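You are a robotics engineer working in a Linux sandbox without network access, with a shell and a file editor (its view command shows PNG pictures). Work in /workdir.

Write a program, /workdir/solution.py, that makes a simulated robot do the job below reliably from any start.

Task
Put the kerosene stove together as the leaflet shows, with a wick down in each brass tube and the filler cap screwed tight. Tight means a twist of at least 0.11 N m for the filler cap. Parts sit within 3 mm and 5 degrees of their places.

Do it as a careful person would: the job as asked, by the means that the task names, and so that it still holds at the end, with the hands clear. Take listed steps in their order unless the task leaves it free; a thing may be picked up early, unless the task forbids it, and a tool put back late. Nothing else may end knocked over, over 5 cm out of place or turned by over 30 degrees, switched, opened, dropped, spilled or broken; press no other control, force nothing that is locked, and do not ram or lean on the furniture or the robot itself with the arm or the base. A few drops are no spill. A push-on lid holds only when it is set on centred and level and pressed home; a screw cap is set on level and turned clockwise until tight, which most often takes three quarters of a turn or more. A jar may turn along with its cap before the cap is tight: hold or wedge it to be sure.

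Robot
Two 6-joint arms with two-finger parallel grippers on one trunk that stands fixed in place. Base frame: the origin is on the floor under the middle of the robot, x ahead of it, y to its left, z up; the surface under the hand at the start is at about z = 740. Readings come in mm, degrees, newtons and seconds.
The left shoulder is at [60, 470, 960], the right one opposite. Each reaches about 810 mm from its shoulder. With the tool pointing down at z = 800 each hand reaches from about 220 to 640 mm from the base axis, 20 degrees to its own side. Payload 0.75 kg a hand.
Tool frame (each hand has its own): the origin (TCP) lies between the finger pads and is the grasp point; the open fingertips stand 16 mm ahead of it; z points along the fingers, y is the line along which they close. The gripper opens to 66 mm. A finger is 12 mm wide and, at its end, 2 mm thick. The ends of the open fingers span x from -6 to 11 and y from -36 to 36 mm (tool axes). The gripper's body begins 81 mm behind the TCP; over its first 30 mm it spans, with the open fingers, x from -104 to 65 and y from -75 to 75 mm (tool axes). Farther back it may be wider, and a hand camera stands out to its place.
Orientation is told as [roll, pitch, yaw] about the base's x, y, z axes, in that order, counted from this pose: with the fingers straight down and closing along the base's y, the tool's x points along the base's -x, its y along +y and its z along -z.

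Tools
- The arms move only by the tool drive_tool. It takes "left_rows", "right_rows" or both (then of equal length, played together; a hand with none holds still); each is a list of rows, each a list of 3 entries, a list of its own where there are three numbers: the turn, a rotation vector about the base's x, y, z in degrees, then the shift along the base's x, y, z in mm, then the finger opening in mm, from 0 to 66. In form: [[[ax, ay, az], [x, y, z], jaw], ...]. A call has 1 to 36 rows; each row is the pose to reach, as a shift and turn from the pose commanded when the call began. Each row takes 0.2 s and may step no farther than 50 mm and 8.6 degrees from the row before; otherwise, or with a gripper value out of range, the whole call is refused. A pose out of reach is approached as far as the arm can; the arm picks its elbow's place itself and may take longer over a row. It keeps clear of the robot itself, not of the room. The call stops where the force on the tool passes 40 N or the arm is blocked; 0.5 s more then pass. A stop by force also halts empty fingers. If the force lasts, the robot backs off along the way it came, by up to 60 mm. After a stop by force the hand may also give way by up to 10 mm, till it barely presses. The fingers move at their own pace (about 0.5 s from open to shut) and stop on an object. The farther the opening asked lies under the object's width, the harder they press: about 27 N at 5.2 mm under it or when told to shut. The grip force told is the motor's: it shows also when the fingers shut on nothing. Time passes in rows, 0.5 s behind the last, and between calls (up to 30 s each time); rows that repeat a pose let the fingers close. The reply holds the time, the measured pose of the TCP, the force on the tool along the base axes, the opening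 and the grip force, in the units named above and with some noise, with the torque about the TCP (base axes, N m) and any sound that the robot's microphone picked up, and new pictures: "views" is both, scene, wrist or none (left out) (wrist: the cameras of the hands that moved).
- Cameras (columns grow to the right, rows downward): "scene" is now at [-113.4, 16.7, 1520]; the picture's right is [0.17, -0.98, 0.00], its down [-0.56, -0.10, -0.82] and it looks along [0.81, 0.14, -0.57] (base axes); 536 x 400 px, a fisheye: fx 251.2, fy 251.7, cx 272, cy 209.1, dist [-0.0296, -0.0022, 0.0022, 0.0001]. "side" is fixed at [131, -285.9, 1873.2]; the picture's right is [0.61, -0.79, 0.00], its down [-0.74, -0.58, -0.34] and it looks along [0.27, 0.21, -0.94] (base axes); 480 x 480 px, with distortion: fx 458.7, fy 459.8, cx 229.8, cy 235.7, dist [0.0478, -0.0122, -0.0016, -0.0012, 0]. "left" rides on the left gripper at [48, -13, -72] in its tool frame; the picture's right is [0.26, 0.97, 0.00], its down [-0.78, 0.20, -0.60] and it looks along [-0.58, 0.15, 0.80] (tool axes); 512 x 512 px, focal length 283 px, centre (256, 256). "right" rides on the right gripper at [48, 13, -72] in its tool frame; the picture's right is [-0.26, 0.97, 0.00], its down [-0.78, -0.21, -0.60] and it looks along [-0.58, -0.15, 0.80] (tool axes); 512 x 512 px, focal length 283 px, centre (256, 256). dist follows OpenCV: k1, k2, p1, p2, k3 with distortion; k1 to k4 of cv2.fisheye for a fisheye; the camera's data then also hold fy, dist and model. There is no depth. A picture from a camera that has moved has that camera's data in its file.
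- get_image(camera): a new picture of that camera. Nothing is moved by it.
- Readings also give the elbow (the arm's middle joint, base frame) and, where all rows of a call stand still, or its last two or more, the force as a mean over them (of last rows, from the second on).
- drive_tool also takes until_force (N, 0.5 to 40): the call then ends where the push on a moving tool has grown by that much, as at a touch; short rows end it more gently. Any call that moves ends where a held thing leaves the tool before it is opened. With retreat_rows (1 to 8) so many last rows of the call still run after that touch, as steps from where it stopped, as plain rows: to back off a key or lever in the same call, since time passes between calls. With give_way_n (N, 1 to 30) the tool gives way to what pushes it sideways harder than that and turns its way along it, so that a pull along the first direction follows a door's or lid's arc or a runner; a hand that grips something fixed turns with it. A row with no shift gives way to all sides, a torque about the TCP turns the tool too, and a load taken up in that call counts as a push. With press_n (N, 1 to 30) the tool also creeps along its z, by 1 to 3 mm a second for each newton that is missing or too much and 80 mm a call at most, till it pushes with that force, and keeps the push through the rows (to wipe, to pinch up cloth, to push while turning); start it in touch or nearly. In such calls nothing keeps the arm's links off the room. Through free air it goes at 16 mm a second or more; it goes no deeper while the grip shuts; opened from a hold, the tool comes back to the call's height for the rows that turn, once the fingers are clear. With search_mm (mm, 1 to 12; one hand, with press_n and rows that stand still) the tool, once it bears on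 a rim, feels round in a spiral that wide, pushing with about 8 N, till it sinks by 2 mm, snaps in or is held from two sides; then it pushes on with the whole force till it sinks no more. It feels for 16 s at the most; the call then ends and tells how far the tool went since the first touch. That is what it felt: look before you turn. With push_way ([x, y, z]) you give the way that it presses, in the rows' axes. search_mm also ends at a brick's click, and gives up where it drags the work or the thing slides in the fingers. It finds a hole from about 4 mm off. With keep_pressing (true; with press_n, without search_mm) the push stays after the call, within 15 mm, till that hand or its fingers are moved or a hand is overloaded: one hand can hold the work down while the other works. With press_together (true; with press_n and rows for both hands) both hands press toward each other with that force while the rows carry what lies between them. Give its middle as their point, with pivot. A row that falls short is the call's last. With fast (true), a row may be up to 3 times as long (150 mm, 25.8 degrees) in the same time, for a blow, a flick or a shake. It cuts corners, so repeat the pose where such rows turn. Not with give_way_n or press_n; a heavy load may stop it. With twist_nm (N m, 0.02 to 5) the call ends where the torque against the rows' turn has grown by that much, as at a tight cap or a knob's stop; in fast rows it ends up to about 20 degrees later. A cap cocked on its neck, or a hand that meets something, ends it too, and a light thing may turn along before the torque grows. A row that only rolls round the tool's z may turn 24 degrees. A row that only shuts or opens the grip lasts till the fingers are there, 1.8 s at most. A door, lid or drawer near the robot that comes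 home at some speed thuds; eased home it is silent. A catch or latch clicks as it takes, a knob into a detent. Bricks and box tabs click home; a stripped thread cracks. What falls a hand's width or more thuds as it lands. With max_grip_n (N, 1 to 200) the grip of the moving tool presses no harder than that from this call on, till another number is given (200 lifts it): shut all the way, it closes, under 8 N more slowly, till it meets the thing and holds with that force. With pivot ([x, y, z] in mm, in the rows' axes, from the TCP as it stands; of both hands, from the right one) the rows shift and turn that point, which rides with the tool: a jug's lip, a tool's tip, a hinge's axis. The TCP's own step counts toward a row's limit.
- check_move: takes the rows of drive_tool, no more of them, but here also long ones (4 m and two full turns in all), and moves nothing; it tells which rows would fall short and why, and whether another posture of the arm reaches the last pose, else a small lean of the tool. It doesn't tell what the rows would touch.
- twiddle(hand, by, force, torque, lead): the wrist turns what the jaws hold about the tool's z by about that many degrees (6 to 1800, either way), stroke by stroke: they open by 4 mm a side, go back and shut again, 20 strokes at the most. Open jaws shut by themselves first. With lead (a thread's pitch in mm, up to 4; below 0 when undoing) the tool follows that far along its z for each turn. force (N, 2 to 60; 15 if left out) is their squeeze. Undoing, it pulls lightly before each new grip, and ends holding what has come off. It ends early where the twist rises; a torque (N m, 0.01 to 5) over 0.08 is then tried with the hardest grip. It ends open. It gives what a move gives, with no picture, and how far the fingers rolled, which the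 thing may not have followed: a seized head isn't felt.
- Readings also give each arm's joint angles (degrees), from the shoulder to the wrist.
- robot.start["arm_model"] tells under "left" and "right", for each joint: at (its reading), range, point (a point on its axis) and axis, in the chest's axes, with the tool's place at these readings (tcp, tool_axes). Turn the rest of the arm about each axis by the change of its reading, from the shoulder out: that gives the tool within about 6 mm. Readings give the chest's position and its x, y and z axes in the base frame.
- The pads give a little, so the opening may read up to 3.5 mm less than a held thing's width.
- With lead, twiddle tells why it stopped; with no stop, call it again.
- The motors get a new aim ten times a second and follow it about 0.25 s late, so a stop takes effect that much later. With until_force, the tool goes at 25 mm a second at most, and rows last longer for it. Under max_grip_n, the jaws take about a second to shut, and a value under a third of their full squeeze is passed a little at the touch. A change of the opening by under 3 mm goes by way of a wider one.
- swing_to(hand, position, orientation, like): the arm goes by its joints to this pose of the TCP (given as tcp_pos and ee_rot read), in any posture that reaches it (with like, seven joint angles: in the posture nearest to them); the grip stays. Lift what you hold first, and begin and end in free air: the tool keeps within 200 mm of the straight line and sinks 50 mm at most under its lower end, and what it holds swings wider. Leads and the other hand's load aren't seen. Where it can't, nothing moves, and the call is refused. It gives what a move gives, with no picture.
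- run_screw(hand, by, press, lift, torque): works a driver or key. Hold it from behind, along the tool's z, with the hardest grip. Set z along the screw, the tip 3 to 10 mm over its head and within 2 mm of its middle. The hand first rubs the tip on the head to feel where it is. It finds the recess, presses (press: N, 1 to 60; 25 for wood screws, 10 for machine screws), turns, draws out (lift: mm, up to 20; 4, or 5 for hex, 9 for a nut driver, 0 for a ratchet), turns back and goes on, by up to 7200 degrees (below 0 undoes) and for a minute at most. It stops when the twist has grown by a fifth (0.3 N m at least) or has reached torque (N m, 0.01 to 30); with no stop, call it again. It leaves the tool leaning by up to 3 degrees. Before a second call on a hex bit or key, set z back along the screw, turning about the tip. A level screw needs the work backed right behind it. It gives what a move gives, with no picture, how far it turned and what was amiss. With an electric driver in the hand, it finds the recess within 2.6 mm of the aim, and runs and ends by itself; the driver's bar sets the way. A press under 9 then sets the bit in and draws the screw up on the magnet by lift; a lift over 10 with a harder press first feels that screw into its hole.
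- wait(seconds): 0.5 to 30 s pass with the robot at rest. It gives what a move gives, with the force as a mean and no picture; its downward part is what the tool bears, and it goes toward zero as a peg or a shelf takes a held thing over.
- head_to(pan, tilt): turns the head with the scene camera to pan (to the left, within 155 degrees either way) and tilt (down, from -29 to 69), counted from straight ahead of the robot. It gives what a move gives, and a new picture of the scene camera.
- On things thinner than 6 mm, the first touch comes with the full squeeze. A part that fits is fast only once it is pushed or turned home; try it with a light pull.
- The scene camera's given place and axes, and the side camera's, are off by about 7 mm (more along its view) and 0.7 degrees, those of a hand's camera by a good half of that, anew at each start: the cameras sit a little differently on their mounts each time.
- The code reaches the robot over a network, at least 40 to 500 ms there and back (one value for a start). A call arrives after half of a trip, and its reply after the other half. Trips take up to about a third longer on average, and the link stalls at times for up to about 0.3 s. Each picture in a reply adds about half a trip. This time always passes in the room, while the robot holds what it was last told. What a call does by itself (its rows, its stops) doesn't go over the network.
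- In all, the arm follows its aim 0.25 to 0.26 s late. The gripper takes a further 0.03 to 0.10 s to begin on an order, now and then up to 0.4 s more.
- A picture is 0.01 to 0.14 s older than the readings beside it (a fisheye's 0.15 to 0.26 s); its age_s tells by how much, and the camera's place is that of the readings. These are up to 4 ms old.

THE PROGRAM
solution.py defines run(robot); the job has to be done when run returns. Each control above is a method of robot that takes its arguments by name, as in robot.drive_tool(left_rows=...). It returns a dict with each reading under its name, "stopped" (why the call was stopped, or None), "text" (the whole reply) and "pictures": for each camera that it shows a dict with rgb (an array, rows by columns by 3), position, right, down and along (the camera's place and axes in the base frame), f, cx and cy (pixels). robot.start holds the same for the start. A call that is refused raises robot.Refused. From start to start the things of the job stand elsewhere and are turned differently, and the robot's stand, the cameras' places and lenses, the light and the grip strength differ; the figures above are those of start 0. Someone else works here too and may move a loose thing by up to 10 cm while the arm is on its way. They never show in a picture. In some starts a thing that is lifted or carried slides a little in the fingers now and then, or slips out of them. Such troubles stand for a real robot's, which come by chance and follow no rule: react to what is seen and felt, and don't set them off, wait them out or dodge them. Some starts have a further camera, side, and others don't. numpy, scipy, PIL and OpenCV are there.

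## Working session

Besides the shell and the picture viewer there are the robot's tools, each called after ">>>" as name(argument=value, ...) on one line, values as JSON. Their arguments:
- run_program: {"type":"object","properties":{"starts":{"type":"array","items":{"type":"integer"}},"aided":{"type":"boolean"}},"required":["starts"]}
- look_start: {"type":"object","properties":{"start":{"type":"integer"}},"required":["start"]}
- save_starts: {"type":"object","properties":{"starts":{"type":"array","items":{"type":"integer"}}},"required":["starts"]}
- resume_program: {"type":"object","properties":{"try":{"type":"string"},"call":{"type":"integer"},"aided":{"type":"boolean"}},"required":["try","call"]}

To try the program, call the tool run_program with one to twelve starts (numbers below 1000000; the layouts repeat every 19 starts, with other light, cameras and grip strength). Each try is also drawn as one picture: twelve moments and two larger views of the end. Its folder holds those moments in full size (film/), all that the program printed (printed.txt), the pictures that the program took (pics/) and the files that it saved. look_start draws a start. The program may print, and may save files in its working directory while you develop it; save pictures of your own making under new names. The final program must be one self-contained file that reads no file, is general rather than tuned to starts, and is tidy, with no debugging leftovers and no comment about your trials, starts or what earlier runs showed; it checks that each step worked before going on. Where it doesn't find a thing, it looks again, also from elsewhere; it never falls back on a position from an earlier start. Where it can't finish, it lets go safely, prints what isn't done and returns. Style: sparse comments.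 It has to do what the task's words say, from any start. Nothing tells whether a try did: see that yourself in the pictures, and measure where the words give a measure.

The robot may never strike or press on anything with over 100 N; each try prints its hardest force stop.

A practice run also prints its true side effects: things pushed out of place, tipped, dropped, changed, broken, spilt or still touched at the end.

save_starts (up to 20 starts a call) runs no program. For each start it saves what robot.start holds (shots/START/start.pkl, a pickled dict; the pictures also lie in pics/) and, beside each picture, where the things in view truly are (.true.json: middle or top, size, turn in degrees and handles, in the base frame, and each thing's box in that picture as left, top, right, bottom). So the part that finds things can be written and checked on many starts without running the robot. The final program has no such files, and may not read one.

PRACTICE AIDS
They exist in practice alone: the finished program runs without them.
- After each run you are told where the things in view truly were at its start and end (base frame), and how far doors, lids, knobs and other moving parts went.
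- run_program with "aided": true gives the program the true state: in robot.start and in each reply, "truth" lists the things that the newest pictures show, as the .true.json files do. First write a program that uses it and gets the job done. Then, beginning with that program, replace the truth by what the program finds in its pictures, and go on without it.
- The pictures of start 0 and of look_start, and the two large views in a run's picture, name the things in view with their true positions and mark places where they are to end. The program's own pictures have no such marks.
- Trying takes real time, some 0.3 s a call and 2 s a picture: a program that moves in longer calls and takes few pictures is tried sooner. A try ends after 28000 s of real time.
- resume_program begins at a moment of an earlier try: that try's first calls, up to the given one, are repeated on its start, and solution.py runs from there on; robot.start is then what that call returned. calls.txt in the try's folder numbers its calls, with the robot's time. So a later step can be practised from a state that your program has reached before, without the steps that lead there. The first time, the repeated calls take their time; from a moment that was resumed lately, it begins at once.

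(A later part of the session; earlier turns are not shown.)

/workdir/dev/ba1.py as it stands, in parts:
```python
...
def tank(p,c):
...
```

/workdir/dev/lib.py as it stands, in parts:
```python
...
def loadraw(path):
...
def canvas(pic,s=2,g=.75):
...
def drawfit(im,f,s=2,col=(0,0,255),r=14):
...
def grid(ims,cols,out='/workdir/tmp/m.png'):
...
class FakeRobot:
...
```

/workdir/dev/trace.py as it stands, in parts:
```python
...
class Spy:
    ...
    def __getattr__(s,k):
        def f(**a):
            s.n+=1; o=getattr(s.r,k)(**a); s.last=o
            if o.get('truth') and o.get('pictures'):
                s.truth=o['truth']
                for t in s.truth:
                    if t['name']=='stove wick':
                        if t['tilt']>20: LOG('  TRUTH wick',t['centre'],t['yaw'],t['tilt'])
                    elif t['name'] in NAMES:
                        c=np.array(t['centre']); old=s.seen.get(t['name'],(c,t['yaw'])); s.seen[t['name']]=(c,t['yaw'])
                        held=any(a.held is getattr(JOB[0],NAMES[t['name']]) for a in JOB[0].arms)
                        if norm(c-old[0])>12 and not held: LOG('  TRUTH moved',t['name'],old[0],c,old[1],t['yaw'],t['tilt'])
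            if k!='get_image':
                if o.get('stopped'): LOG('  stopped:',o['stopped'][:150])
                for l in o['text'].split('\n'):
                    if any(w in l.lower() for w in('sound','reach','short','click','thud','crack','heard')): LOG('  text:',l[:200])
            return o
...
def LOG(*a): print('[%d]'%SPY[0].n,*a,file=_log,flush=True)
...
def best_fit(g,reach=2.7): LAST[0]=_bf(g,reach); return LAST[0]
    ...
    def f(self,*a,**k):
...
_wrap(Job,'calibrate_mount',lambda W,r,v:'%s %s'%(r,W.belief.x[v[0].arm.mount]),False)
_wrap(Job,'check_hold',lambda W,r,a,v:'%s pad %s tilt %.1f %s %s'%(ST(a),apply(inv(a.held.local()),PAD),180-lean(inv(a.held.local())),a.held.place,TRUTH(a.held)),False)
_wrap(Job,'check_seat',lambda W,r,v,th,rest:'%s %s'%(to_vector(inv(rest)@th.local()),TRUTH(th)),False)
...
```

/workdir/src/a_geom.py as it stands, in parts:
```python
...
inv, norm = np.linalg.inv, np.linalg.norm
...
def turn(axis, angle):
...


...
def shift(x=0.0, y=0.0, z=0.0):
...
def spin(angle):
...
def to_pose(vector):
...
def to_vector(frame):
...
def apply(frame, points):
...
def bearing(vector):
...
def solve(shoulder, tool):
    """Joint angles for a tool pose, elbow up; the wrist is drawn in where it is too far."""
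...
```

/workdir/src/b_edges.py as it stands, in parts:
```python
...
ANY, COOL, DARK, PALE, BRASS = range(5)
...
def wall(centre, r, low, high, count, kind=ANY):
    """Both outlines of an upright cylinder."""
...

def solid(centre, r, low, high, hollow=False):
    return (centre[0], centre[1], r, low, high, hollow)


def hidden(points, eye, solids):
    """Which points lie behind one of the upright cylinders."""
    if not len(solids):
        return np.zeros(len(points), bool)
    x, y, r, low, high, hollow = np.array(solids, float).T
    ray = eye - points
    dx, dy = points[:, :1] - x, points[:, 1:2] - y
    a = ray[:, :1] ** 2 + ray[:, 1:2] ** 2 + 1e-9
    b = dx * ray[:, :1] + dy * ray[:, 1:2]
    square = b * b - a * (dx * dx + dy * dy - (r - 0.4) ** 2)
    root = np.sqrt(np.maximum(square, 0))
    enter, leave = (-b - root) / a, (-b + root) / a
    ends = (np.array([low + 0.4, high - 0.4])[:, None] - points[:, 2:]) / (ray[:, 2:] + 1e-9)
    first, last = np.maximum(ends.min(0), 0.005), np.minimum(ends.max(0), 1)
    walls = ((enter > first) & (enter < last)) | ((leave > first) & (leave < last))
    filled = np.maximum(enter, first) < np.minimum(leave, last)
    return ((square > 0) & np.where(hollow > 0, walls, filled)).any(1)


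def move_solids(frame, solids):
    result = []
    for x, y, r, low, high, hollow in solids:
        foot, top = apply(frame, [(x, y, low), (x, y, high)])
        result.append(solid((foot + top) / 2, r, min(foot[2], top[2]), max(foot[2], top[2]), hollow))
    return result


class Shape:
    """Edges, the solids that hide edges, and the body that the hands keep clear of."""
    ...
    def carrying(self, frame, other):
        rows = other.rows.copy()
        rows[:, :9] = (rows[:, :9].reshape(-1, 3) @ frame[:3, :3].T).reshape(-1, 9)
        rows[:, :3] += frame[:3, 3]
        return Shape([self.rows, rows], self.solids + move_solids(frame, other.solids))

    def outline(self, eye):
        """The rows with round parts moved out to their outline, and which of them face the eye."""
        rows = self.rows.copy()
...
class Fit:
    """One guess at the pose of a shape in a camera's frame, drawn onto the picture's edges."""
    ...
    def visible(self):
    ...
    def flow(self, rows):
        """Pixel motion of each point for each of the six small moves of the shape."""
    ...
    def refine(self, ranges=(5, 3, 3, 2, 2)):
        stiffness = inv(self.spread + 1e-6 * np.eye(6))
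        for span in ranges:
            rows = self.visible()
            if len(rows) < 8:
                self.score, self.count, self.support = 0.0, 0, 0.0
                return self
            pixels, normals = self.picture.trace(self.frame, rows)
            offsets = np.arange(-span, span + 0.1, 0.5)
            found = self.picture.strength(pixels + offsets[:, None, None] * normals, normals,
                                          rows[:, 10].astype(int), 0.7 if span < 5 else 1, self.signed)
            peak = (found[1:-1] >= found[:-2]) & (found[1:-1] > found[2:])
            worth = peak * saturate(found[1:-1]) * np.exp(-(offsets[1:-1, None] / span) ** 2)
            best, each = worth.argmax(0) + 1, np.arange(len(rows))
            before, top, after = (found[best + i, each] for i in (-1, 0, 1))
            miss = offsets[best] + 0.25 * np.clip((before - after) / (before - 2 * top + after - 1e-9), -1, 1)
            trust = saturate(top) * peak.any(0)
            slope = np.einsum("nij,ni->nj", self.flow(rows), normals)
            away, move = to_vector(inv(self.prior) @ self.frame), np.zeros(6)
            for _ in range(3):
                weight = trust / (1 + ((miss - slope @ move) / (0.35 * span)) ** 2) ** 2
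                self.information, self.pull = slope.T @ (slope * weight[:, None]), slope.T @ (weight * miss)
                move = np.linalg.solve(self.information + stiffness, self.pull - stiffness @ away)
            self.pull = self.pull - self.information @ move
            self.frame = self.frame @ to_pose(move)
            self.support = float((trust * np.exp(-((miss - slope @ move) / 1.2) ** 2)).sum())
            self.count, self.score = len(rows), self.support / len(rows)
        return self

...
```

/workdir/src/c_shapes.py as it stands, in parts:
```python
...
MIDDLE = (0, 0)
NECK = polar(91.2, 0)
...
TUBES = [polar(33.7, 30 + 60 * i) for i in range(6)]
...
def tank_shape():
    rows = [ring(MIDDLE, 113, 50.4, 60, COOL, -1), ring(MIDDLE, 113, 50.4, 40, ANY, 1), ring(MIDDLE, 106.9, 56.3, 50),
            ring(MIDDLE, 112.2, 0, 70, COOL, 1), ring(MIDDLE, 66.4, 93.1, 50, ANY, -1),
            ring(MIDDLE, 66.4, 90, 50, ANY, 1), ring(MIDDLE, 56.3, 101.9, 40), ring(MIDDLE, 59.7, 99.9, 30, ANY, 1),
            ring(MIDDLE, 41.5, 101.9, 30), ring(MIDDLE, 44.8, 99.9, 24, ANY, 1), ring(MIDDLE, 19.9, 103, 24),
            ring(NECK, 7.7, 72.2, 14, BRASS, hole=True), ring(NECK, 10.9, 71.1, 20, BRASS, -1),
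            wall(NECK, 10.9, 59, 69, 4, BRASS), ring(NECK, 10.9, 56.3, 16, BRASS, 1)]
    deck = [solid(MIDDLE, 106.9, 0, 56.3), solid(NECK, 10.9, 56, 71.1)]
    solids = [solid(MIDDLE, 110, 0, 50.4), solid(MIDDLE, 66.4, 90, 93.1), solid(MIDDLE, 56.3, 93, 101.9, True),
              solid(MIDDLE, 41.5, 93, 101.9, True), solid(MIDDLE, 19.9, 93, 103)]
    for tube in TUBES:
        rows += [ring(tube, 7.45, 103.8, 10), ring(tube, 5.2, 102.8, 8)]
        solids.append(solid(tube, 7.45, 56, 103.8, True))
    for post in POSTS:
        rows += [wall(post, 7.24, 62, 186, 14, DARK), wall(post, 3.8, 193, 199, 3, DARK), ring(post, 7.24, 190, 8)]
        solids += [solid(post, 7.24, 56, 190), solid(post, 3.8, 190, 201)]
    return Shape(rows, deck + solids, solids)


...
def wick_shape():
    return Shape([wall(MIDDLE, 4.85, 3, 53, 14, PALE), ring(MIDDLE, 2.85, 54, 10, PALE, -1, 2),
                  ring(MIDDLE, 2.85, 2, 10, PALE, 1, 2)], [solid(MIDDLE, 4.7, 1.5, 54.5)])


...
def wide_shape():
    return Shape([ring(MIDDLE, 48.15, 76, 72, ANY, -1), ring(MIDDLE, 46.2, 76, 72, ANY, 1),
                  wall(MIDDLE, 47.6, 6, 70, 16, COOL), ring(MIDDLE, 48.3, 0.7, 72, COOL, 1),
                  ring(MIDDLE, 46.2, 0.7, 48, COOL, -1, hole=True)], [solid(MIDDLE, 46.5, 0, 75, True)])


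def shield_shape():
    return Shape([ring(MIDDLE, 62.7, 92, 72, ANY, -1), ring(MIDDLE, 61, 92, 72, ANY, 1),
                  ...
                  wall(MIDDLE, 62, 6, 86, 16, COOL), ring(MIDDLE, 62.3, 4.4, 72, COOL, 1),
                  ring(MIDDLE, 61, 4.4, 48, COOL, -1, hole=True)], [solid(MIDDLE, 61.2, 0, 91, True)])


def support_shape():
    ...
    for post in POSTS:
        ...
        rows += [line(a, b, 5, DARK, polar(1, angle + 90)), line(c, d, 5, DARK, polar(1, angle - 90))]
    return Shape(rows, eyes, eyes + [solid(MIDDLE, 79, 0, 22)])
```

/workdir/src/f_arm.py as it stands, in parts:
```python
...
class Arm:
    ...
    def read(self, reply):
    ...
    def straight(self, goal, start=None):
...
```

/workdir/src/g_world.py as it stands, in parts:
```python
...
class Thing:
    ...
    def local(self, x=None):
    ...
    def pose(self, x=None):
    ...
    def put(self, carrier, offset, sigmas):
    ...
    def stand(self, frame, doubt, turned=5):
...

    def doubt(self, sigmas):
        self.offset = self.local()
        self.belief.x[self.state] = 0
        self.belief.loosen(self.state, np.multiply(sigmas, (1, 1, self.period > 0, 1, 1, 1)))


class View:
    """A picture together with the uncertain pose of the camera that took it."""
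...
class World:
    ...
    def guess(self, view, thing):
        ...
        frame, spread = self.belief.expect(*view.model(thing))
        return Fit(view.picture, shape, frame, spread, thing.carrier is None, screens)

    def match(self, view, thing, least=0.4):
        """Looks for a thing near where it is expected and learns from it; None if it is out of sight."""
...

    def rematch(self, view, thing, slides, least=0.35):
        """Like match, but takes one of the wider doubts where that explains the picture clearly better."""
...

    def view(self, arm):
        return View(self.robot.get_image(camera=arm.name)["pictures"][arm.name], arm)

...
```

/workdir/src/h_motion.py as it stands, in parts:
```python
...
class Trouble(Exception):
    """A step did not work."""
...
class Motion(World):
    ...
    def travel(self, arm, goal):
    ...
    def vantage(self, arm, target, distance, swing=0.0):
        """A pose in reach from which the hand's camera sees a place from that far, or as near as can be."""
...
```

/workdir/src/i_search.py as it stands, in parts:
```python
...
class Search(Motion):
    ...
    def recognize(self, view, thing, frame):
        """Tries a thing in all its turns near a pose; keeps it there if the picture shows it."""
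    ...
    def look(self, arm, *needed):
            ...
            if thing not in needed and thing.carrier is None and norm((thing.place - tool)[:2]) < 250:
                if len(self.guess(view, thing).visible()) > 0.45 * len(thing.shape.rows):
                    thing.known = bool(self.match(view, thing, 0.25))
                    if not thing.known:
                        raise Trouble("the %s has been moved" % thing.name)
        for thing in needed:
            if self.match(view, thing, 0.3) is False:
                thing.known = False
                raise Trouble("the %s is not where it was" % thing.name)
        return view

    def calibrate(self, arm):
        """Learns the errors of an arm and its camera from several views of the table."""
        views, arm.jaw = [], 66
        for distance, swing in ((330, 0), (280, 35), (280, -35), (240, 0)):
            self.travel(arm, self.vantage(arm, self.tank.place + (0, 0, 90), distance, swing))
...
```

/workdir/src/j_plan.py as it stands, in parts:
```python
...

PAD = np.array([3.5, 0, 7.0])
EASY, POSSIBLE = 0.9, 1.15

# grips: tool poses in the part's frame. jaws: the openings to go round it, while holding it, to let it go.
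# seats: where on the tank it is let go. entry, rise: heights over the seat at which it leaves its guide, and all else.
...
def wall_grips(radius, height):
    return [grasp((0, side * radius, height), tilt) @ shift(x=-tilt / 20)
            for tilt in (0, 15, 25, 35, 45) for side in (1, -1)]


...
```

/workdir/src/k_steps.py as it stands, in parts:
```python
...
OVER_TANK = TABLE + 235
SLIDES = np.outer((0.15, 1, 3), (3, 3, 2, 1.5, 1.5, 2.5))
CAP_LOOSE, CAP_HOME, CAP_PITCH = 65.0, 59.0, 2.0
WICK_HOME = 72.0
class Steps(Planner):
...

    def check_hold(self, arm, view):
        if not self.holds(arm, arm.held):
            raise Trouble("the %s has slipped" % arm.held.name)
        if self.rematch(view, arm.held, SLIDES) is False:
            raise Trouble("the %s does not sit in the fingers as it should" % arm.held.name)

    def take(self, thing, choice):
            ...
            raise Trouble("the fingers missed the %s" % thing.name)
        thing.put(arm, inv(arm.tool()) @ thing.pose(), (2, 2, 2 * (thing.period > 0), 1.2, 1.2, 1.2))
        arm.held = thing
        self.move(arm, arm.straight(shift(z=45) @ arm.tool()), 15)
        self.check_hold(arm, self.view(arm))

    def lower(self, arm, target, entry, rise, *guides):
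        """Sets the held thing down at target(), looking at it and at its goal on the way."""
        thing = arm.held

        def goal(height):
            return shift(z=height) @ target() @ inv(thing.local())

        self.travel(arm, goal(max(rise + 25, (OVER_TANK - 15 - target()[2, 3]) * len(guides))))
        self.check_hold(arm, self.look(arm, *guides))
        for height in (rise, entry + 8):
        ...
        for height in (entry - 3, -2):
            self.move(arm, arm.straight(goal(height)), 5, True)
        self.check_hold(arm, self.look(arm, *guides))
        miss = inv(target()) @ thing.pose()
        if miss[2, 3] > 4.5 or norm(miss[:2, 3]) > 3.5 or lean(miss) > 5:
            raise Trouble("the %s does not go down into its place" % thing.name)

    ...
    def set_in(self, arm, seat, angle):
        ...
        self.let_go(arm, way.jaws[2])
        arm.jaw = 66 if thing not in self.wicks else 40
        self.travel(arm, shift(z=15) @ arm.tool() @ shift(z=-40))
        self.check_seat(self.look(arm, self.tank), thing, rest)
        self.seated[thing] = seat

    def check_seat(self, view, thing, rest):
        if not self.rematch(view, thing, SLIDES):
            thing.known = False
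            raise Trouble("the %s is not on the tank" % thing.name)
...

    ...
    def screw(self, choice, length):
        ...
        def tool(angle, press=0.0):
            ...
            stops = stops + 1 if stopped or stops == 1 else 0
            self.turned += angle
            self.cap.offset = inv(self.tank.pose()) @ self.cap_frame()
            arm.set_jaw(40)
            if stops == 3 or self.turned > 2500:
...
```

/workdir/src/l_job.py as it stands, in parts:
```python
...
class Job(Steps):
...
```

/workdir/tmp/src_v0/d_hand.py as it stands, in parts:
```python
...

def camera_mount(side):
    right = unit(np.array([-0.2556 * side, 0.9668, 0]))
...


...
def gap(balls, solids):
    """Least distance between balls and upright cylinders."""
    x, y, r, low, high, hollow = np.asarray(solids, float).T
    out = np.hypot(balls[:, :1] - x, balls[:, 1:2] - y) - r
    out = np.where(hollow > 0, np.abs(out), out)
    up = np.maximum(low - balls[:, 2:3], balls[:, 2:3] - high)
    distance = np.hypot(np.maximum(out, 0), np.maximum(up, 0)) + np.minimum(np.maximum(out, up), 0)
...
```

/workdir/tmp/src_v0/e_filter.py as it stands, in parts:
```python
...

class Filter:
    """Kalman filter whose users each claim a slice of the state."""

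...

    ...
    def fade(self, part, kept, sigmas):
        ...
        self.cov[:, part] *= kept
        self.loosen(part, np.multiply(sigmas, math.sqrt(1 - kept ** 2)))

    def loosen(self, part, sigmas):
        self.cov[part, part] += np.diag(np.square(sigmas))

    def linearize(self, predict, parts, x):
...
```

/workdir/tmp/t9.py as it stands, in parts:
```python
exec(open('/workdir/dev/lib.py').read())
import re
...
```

```bash
cd /workdir; python3 - <<'E'
def sub(p,*pairs):
    s=open(p).read()
    for a,b in pairs:
        assert a in s,(p,a); s=s.replace(a,b)
    open(p,'w').write(s)
sub('src/b_edges.py',
('''def solid(centre, r, low, high, hollow=False):
    return (centre[0], centre[1], r, low, high, hollow)''','''def solid(centre, r, low, high, bore=0.0):
    return centre[0], centre[1], r, low, high, bore'''),
('''    x, y, r, low, high, hollow = np.array(solids, float).T
    ray''','''    x, y, r, low, high, bore = np.array(solids, float).T
    ray'''),
('''    square = b * b - a * (dx * dx + dy * dy - (r - 0.4) ** 2)
    root = np.sqrt(np.maximum(square, 0))
    enter, leave = (-b - root) / a, (-b + root) / a
    ends = (np.array([low + 0.4, high - 0.4])[:, None] - points[:, 2:]) / (ray[:, 2:] + 1e-9)
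    first, last = np.maximum(ends.min(0), 0.005), np.minimum(ends.max(0), 1)
    walls = ((enter > first) & (enter < last)) | ((leave > first) & (leave < last))
    filled = np.maximum(enter, first) < np.minimum(leave, last)
    return ((square > 0) & np.where(hollow > 0, walls, filled)).any(1)
''','''    ends = (np.array([low + 0.4, high - 0.4])[:, None] - points[:, 2:]) / (ray[:, 2:] + 1e-9)
    first, last = np.maximum(ends.min(0), 0.005), np.minimum(ends.max(0), 1)
    nearest, closest, farthest = np.clip(-b / a, first, last), None, None
    closest, *farthest = (dx * dx + dy * dy + t * (2 * b + t * a) for t in (nearest, first, last))
    inner = np.minimum(bore + 0.4, r - 0.4)
    return ((first < last) & (closest < (r - 0.4) ** 2) & (np.maximum(*farthest) > inner ** 2)).any(1)
'''.replace("nearest, closest, farthest = np.clip(-b / a, first, last), None, None","nearest = np.clip(-b / a, first, last)")),
('for x, y, r, low, high, hollow in solids','for x, y, r, low, high, bore in solids'),
('max(foot[2], top[2]), hollow))','max(foot[2], top[2]), bore))'),
('''        rows[:, :3] += frame[:3, 3]
        return Shape([self.rows, rows], self.solids + move_solids(frame, other.solids))
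''','''        rows[:, :3] += frame[:3, 3]
        rows[np.isin(rows[:, 10], (COOL, DARK)), 10] = ANY
        gloom = [solid(MIDDLE, bore - 2, low, 0.6 * high) for _, _, _, low, high, bore in other.solids if bore > 20 < high]
        return Shape([self.rows, rows], self.solids + move_solids(frame, other.solids + gloom))
'''),
('''        stiffness = inv(self.spread + 1e-6 * np.eye(6))
        for span in ranges:
''','''        """Draws the edges in, allowing for a common offset, as contrast makes things look fatter or thinner."""
        stiffness = np.pad(inv(self.spread + 1e-6 * np.eye(6)), (0, 1)) + np.diag([0] * 6 + [2.0])
        for span in ranges:
'''),
('''            slope = np.einsum("nij,ni->nj", self.flow(rows), normals)
            away, move = to_vector(inv(self.prior) @ self.frame), np.zeros(6)
''','''            slope = np.c_[np.einsum("nij,ni->nj", self.flow(rows), normals), np.ones(len(rows))]
            away, move = np.r_[to_vector(inv(self.prior) @ self.frame), 0], np.zeros(7)
'''),
('''                self.information, self.pull = slope.T @ (slope * weight[:, None]), slope.T @ (weight * miss)
                move = np.linalg.solve(self.information + stiffness, self.pull - stiffness @ away)
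            self.pull = self.pull - self.information @ move
            self.frame = self.frame @ to_pose(move)
''','''                information, pull = slope.T @ (slope * weight[:, None]), slope.T @ (weight * miss)
                move = np.linalg.solve(information + stiffness, pull - stiffness @ away)
            share = information[:6, 6] / (information + stiffness)[6, 6]
            self.information = information[:6, :6] - np.outer(share, information[6, :6])
            self.pull = pull[:6] - share * pull[6] - self.information @ move[:6]
            self.frame = self.frame @ to_pose(move[:6])
'''))
sub('src/c_shapes.py',
('solid(MIDDLE, 56.3, 93, 101.9, True)','solid(MIDDLE, 56.3, 93, 101.9, 56.3)'),('solid(MIDDLE, 41.5, 93, 101.9, True)','solid(MIDDLE, 41.5, 93, 101.9, 41.5)'),
('solid(tube, 7.45, 56, 103.8, True)','solid(tube, 7.45, 56, 103.8, 5.2)'),('solid(MIDDLE, 46.5, 0, 75, True)','solid(MIDDLE, 46.5, 0, 75, 46.5)'),
('solid(MIDDLE, 61.2, 0, 91, True)','solid(MIDDLE, 61.2, 0, 91, 61.2)'),('wall(MIDDLE, 4.85, 3, 53','wall(MIDDLE, 4.8, 3, 53'),
('return Shape(rows, eyes, eyes +','return Shape(rows, eyes + [solid(MIDDLE, 78.6, 0, 4.7, 67.5)], eyes +'))
sub('src/d_hand.py',
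('''    x, y, r, low, high, hollow = np.asarray(solids, float).T
    out = np.hypot(balls[:, :1] - x, balls[:, 1:2] - y) - r
    out = np.where(hollow > 0, np.abs(out), out)
''','''    x, y, r, low, high, bore = np.asarray(solids, float).T
    out = np.hypot(balls[:, :1] - x, balls[:, 1:2] - y)
    out = np.maximum(out - r, np.where(bore > 0, bore - out, -r))
'''))
sub('src/e_filter.py',
('''        self.loosen(part, np.multiply(sigmas, math.sqrt(1 - kept ** 2)))

    def loosen(self, part, sigmas):
        self.cov[part, part] += np.diag(np.square(sigmas))
''','''        self.cov[part, part] += play(*sigmas) * (1 - kept ** 2)
'''),('''class Filter:''','''def play(*sigmas):
    return np.diag(np.square(sigmas, dtype=float))


class Filter:'''))
sub('src/g_world.py',
('''    def doubt(self, sigmas):
        self.offset = self.local()
        self.belief.x[self.state] = 0
        self.belief.loosen(self.state, np.multiply(sigmas, (1, 1, self.period > 0, 1, 1, 1)))
''','''    def doubt(self, spread):
        self.offset = self.local()
        self.belief.x[self.state] = 0
        self.belief.cov[self.state, self.state] += spread

    def nudge(self, distance):
        """Allows for the thing having been pushed along the table by about that much."""
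        self.doubt(play(0, 0, distance / 2 * (self.period > 0), distance, distance, 0))

    def sliding(self, angle, distance):
        """The play of a held thing that swivels and slides between the pads."""
        moves = shift(*PAD) @ pose(turn(1, angle)) @ shift(*-PAD), shift(x=distance), shift(z=distance)
        moves = np.array([to_vector(inv(self.local()) @ move @ self.local()) for move in moves])
        return moves.T @ moves
'''),
('''        return Fit(view.picture, shape, frame, spread, thing.carrier is None, screens)
''','''        signed = thing.carrier is None or thing.carrier is self.tank and thing in self.wicks
        return Fit(view.picture, shape, frame, spread, signed, screens)
'''))
s=open('src/g_world.py').read(); a=s.index('    def rematch'); b=s.index('    def view(self, arm)')
s=s[:a]+'''    def has_shifted(self, view, thing, spread):
        """Whether a picture is explained clearly better if the thing is given that much more play."""
        guess = self.guess(view, thing)
        score = best_fit(guess).score if len(guess.visible()) >= 12 else 1
        guess.spread = guess.spread + spread
        return score < 0.7 and best_fit(guess).score > score + 0.15

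'''+s[b:]; open('src/g_world.py','w').write(s)
sub('src/j_plan.py',('PAD = np.array([3.5, 0, 7.0])\n',''),('''            for tilt in (0, 15, 25, 35, 45) for side in (1, -1)]''','''            for tilt in (0, 15, 25, 35) for side in (1, -1)]'''))
sub('src/d_hand.py',('def camera_mount','PAD = np.array([3.5, 0, 7.0])\n\n\ndef camera_mount'))
sub('src/i_search.py',
('''                if len(self.guess(view, thing).visible()) > 0.45 * len(thing.shape.rows):
                    thing.known = bool(self.match(view, thing, 0.25))
                    if not thing.known:
                        raise Trouble("the %s has been moved" % thing.name)
        for thing in needed:
            if self.match(view, thing, 0.3) is False:
                thing.known = False
                raise Trouble("the %s is not where it was" % thing.name)
        return view
''','''                if len(self.guess(view, thing).visible()) > 0.45 * len(thing.shape.rows):
                    self.track(view, thing, 0.25)
        for thing in needed:
            self.track(view, thing, 0.3)
        return view

    def track(self, view, thing, least):
        thing.nudge(0.1)
        if self.match(view, thing, least) is False:
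            thing.nudge(5)
            if not self.match(view, thing, least + 0.1):
                thing.known = False
                raise Trouble("the %s is not where it was" % thing.name)
'''))
sub('src/k_steps.py',
('SLIDES = np.outer((0.15, 1, 3), (3, 3, 2, 1.5, 1.5, 2.5))\n',''),
('''        if self.rematch(view, arm.held, SLIDES) is False:
            raise Trouble("the %s does not sit in the fingers as it should" % arm.held.name)
''','''        thing = arm.held
        slid = self.has_shifted(view, thing, thing.sliding(6, 4))
        if slid:
            thing.doubt(thing.sliding(6, 4))
        if (slid or first) and self.match(view, thing, 0.3) is False:
            raise Trouble("the %s does not sit in the fingers as it should" % thing.name)
'''),('def check_hold(self, arm, view):','def check_hold(self, arm, view, first=False):'),
('''        thing.put(arm, inv(arm.tool()) @ thing.pose(), (2, 2, 2 * (thing.period > 0), 1.2, 1.2, 1.2))
        arm.held = thing
''','''        if thing.carrier:
            thing.carrier.nudge(1)
        gripped = inv(arm.tool()) @ thing.pose()
        centred = shift(y=-apply(gripped @ grip, PAD)[1]) @ gripped
        thing.put(arm, centred, (0.8, 0.8, 0.8 * (thing.period > 0), 0.6, 0.6, 1))
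        arm.held = thing
'''),('''        self.check_hold(arm, self.view(arm))
''','''        self.check_hold(arm, self.view(arm), True)
'''),
('''            self.move(arm, arm.straight(goal(height)), 5, True)
''','''            self.move(arm, arm.straight(goal(height)), 5, True)
        for guide in guides:
            guide.nudge(0.5)
'''),
('''        arm.jaw = 66 if thing not in self.wicks else 40
        self.travel(arm, shift(z=15) @ arm.tool() @ shift(z=-40))
''','''        arm.jaw = 66
        if thing in self.wicks or thing is self.cap:
            self.travel(arm, arm.tool() @ shift(z=-40))
        else:
            self.travel(arm, self.vantage(arm, thing.place + (0, 0, thing.shape.height / 2), 200))
'''),
('''        if not self.rematch(view, thing, SLIDES):
''','''        askew = play(5, 5, 3 * (thing.period > 0), 3, 3, 5)
        if self.has_shifted(view, thing, askew):
            thing.doubt(askew)
        if not self.match(view, thing, 0.35):
'''),
('''            self.turned += angle
''','''            self.turned += angle
            self.tank.nudge(0.7)
'''))
E
cat >> dev/trace.py <<'E'
import pickle
_snaps=open('snaps.pkl','wb'); _view=World.view
def view(W,arm):
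    v=_view(W,arm); o=W.arms+W.things
    pickle.dump(dict(n=SPY[0].n,arm=arm.name,x=W.belief.x.copy(),cov=W.belief.cov.astype(np.float64),truth=SPY[0].truth,arms=[(a.q,a.opening,o.index(a.held) if a.held else None) for a in W.arms],
        things=[(o.index(t.carrier) if t.carrier else None,t.offset,t.known) for t in W.things]),_snaps); _snaps.flush(); return v
World.view=view
def has_shifted(W,v,th,spread):
    g=W.guess(v,th)
    if len(g.visible())<12: LOG('  shift?',th.name,'unseen'); return False
    a=best_fit(g); g.spread=g.spread+spread
    if a.score>=.7: LOG('  shift? %s %.2f n%d'%(th.name,a.score,a.count)); return False
    b=best_fit(g); r=b.score>a.score+.15; LOG('  shift? %s %.2f %.2f n%d'%(th.name,a.score,b.score,a.count),'SHIFTED' if r else '',to_vector(inv(b.prior)@b.frame)); return r
World.has_shifted=has_shifted
E
sed -i "s/lambda W,r,a,v:'%s pad/lambda W,r,a,v,*_:'%s pad/; s/if t\['tilt'\]>20: LOG('  TRUTH wick',t\['centre'\],t\['yaw'\],t\['tilt'\])/if t['tilt']>20 and norm(np.subtract(t['centre'],s.seen.get('w',0)))>3: s.seen['w']=t['centre']; LOG('  TRUTH wick',t['centre'],t['yaw'],t['tilt'])/" dev/trace.py
cat >> dev/lib.py <<'E'
import re
def picfiles(run):
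    run='/workdir/runs/'+run
    pics=sorted(f for f in glob.glob(run+'/pics/*.png') if not f.split('/')[-1].startswith('000'))
    num=[int(l.split()[0]) for l in open(run+'/calls.txt') if 'get_image' in l or 'head_to' in l]
    return dict(zip(num,pics))
def snaps(run):
    out={}
    with open('/workdir/runs/'+run+'/snaps.pkl','rb') as f:
        while True:
            try: d=pickle.load(f); out[d['n']]=d
            except Exception: return out
def restore(run,d,W=None):
    W=W or Job(FakeRobot(int(run.split('start')[1])%19)); o=W.arms+W.things
    k=len(d['x']); W.belief.x[:k]=d['x']; W.belief.cov[:k,:k]=d['cov']
    for a,(q,op,h) in zip(W.arms,d['arms']): a.q,a.opening,a.held=q,op,None if h is None else o[h]
    for t,(c,off,kn) in zip(W.things,d['things']): t.carrier,t.offset,t.known=None if c is None else o[c],off,kn
    return W,View(loadraw(picfiles(run)[d['n']]),W.arms[d['arm']=='left'])
E
cat > tmp/t10.py <<'E'
exec(open('/workdir/dev/lib.py').read())
ims=[]
for run,n,T,k in(('018_start17',600,(436,-123,53),5),('018_start17',616,(436,-123,53),5),('018_start14',507,(447,-39,-87),5),('018_start8',561,(477,-26,-88),5)):
    P=picfiles(run); n=min((m for m in P if 'scene' not in P[m]),key=lambda m:abs(m-n)); W=Job(FakeRobot(int(run[9:]))); a=W.arms['left' in P[n]]; v=View(loadraw(P[n]),a)
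    F=shift(T[0],T[1],740)@spin(T[2]-90); W.tank.stand(F,3)
    W.cap.put(W.tank,shift(*NECK[:2],59),[0]*6)
    for w,t in zip(W.wicks,TUBES): w.put(W.tank,shift(*t[:2],72),[0]*6)
    for t in(W.narrow,W.wide,W.shield): t.put(W.tank,shift(z=92),[0]*6)
    t0=time.time(); r=W.recognize(v,W.tank,F@spin(130)); t1=time.time(); W.tank.known=True; f=best_fit(W.guess(v,W.tank)); print(n,r,f.score,f.count,bearing(W.tank.pose()[:3,0])+90,t1-t0,time.time()-t1)
    ims.append(drawfit(canvas(v.picture,1.5),f,1.5,(0,255,0))[:560])
grid(ims,2)
E
python3 tmp/t10.py
```

```text
600 False 0.4236646521631896 491 83.0 7.797659873962402 1.2655072212219238
616 True 0.5691617165017084 544 -63.30595455884145 9.284747123718262 0.11384439468383789
506 True 0.6071932973219395 585 -89.47160685787532 11.315299034118652 0.12887883186340332
560 False 0.3656536960001635 254 122.0 9.04082465171814 1.2312912940979004
```

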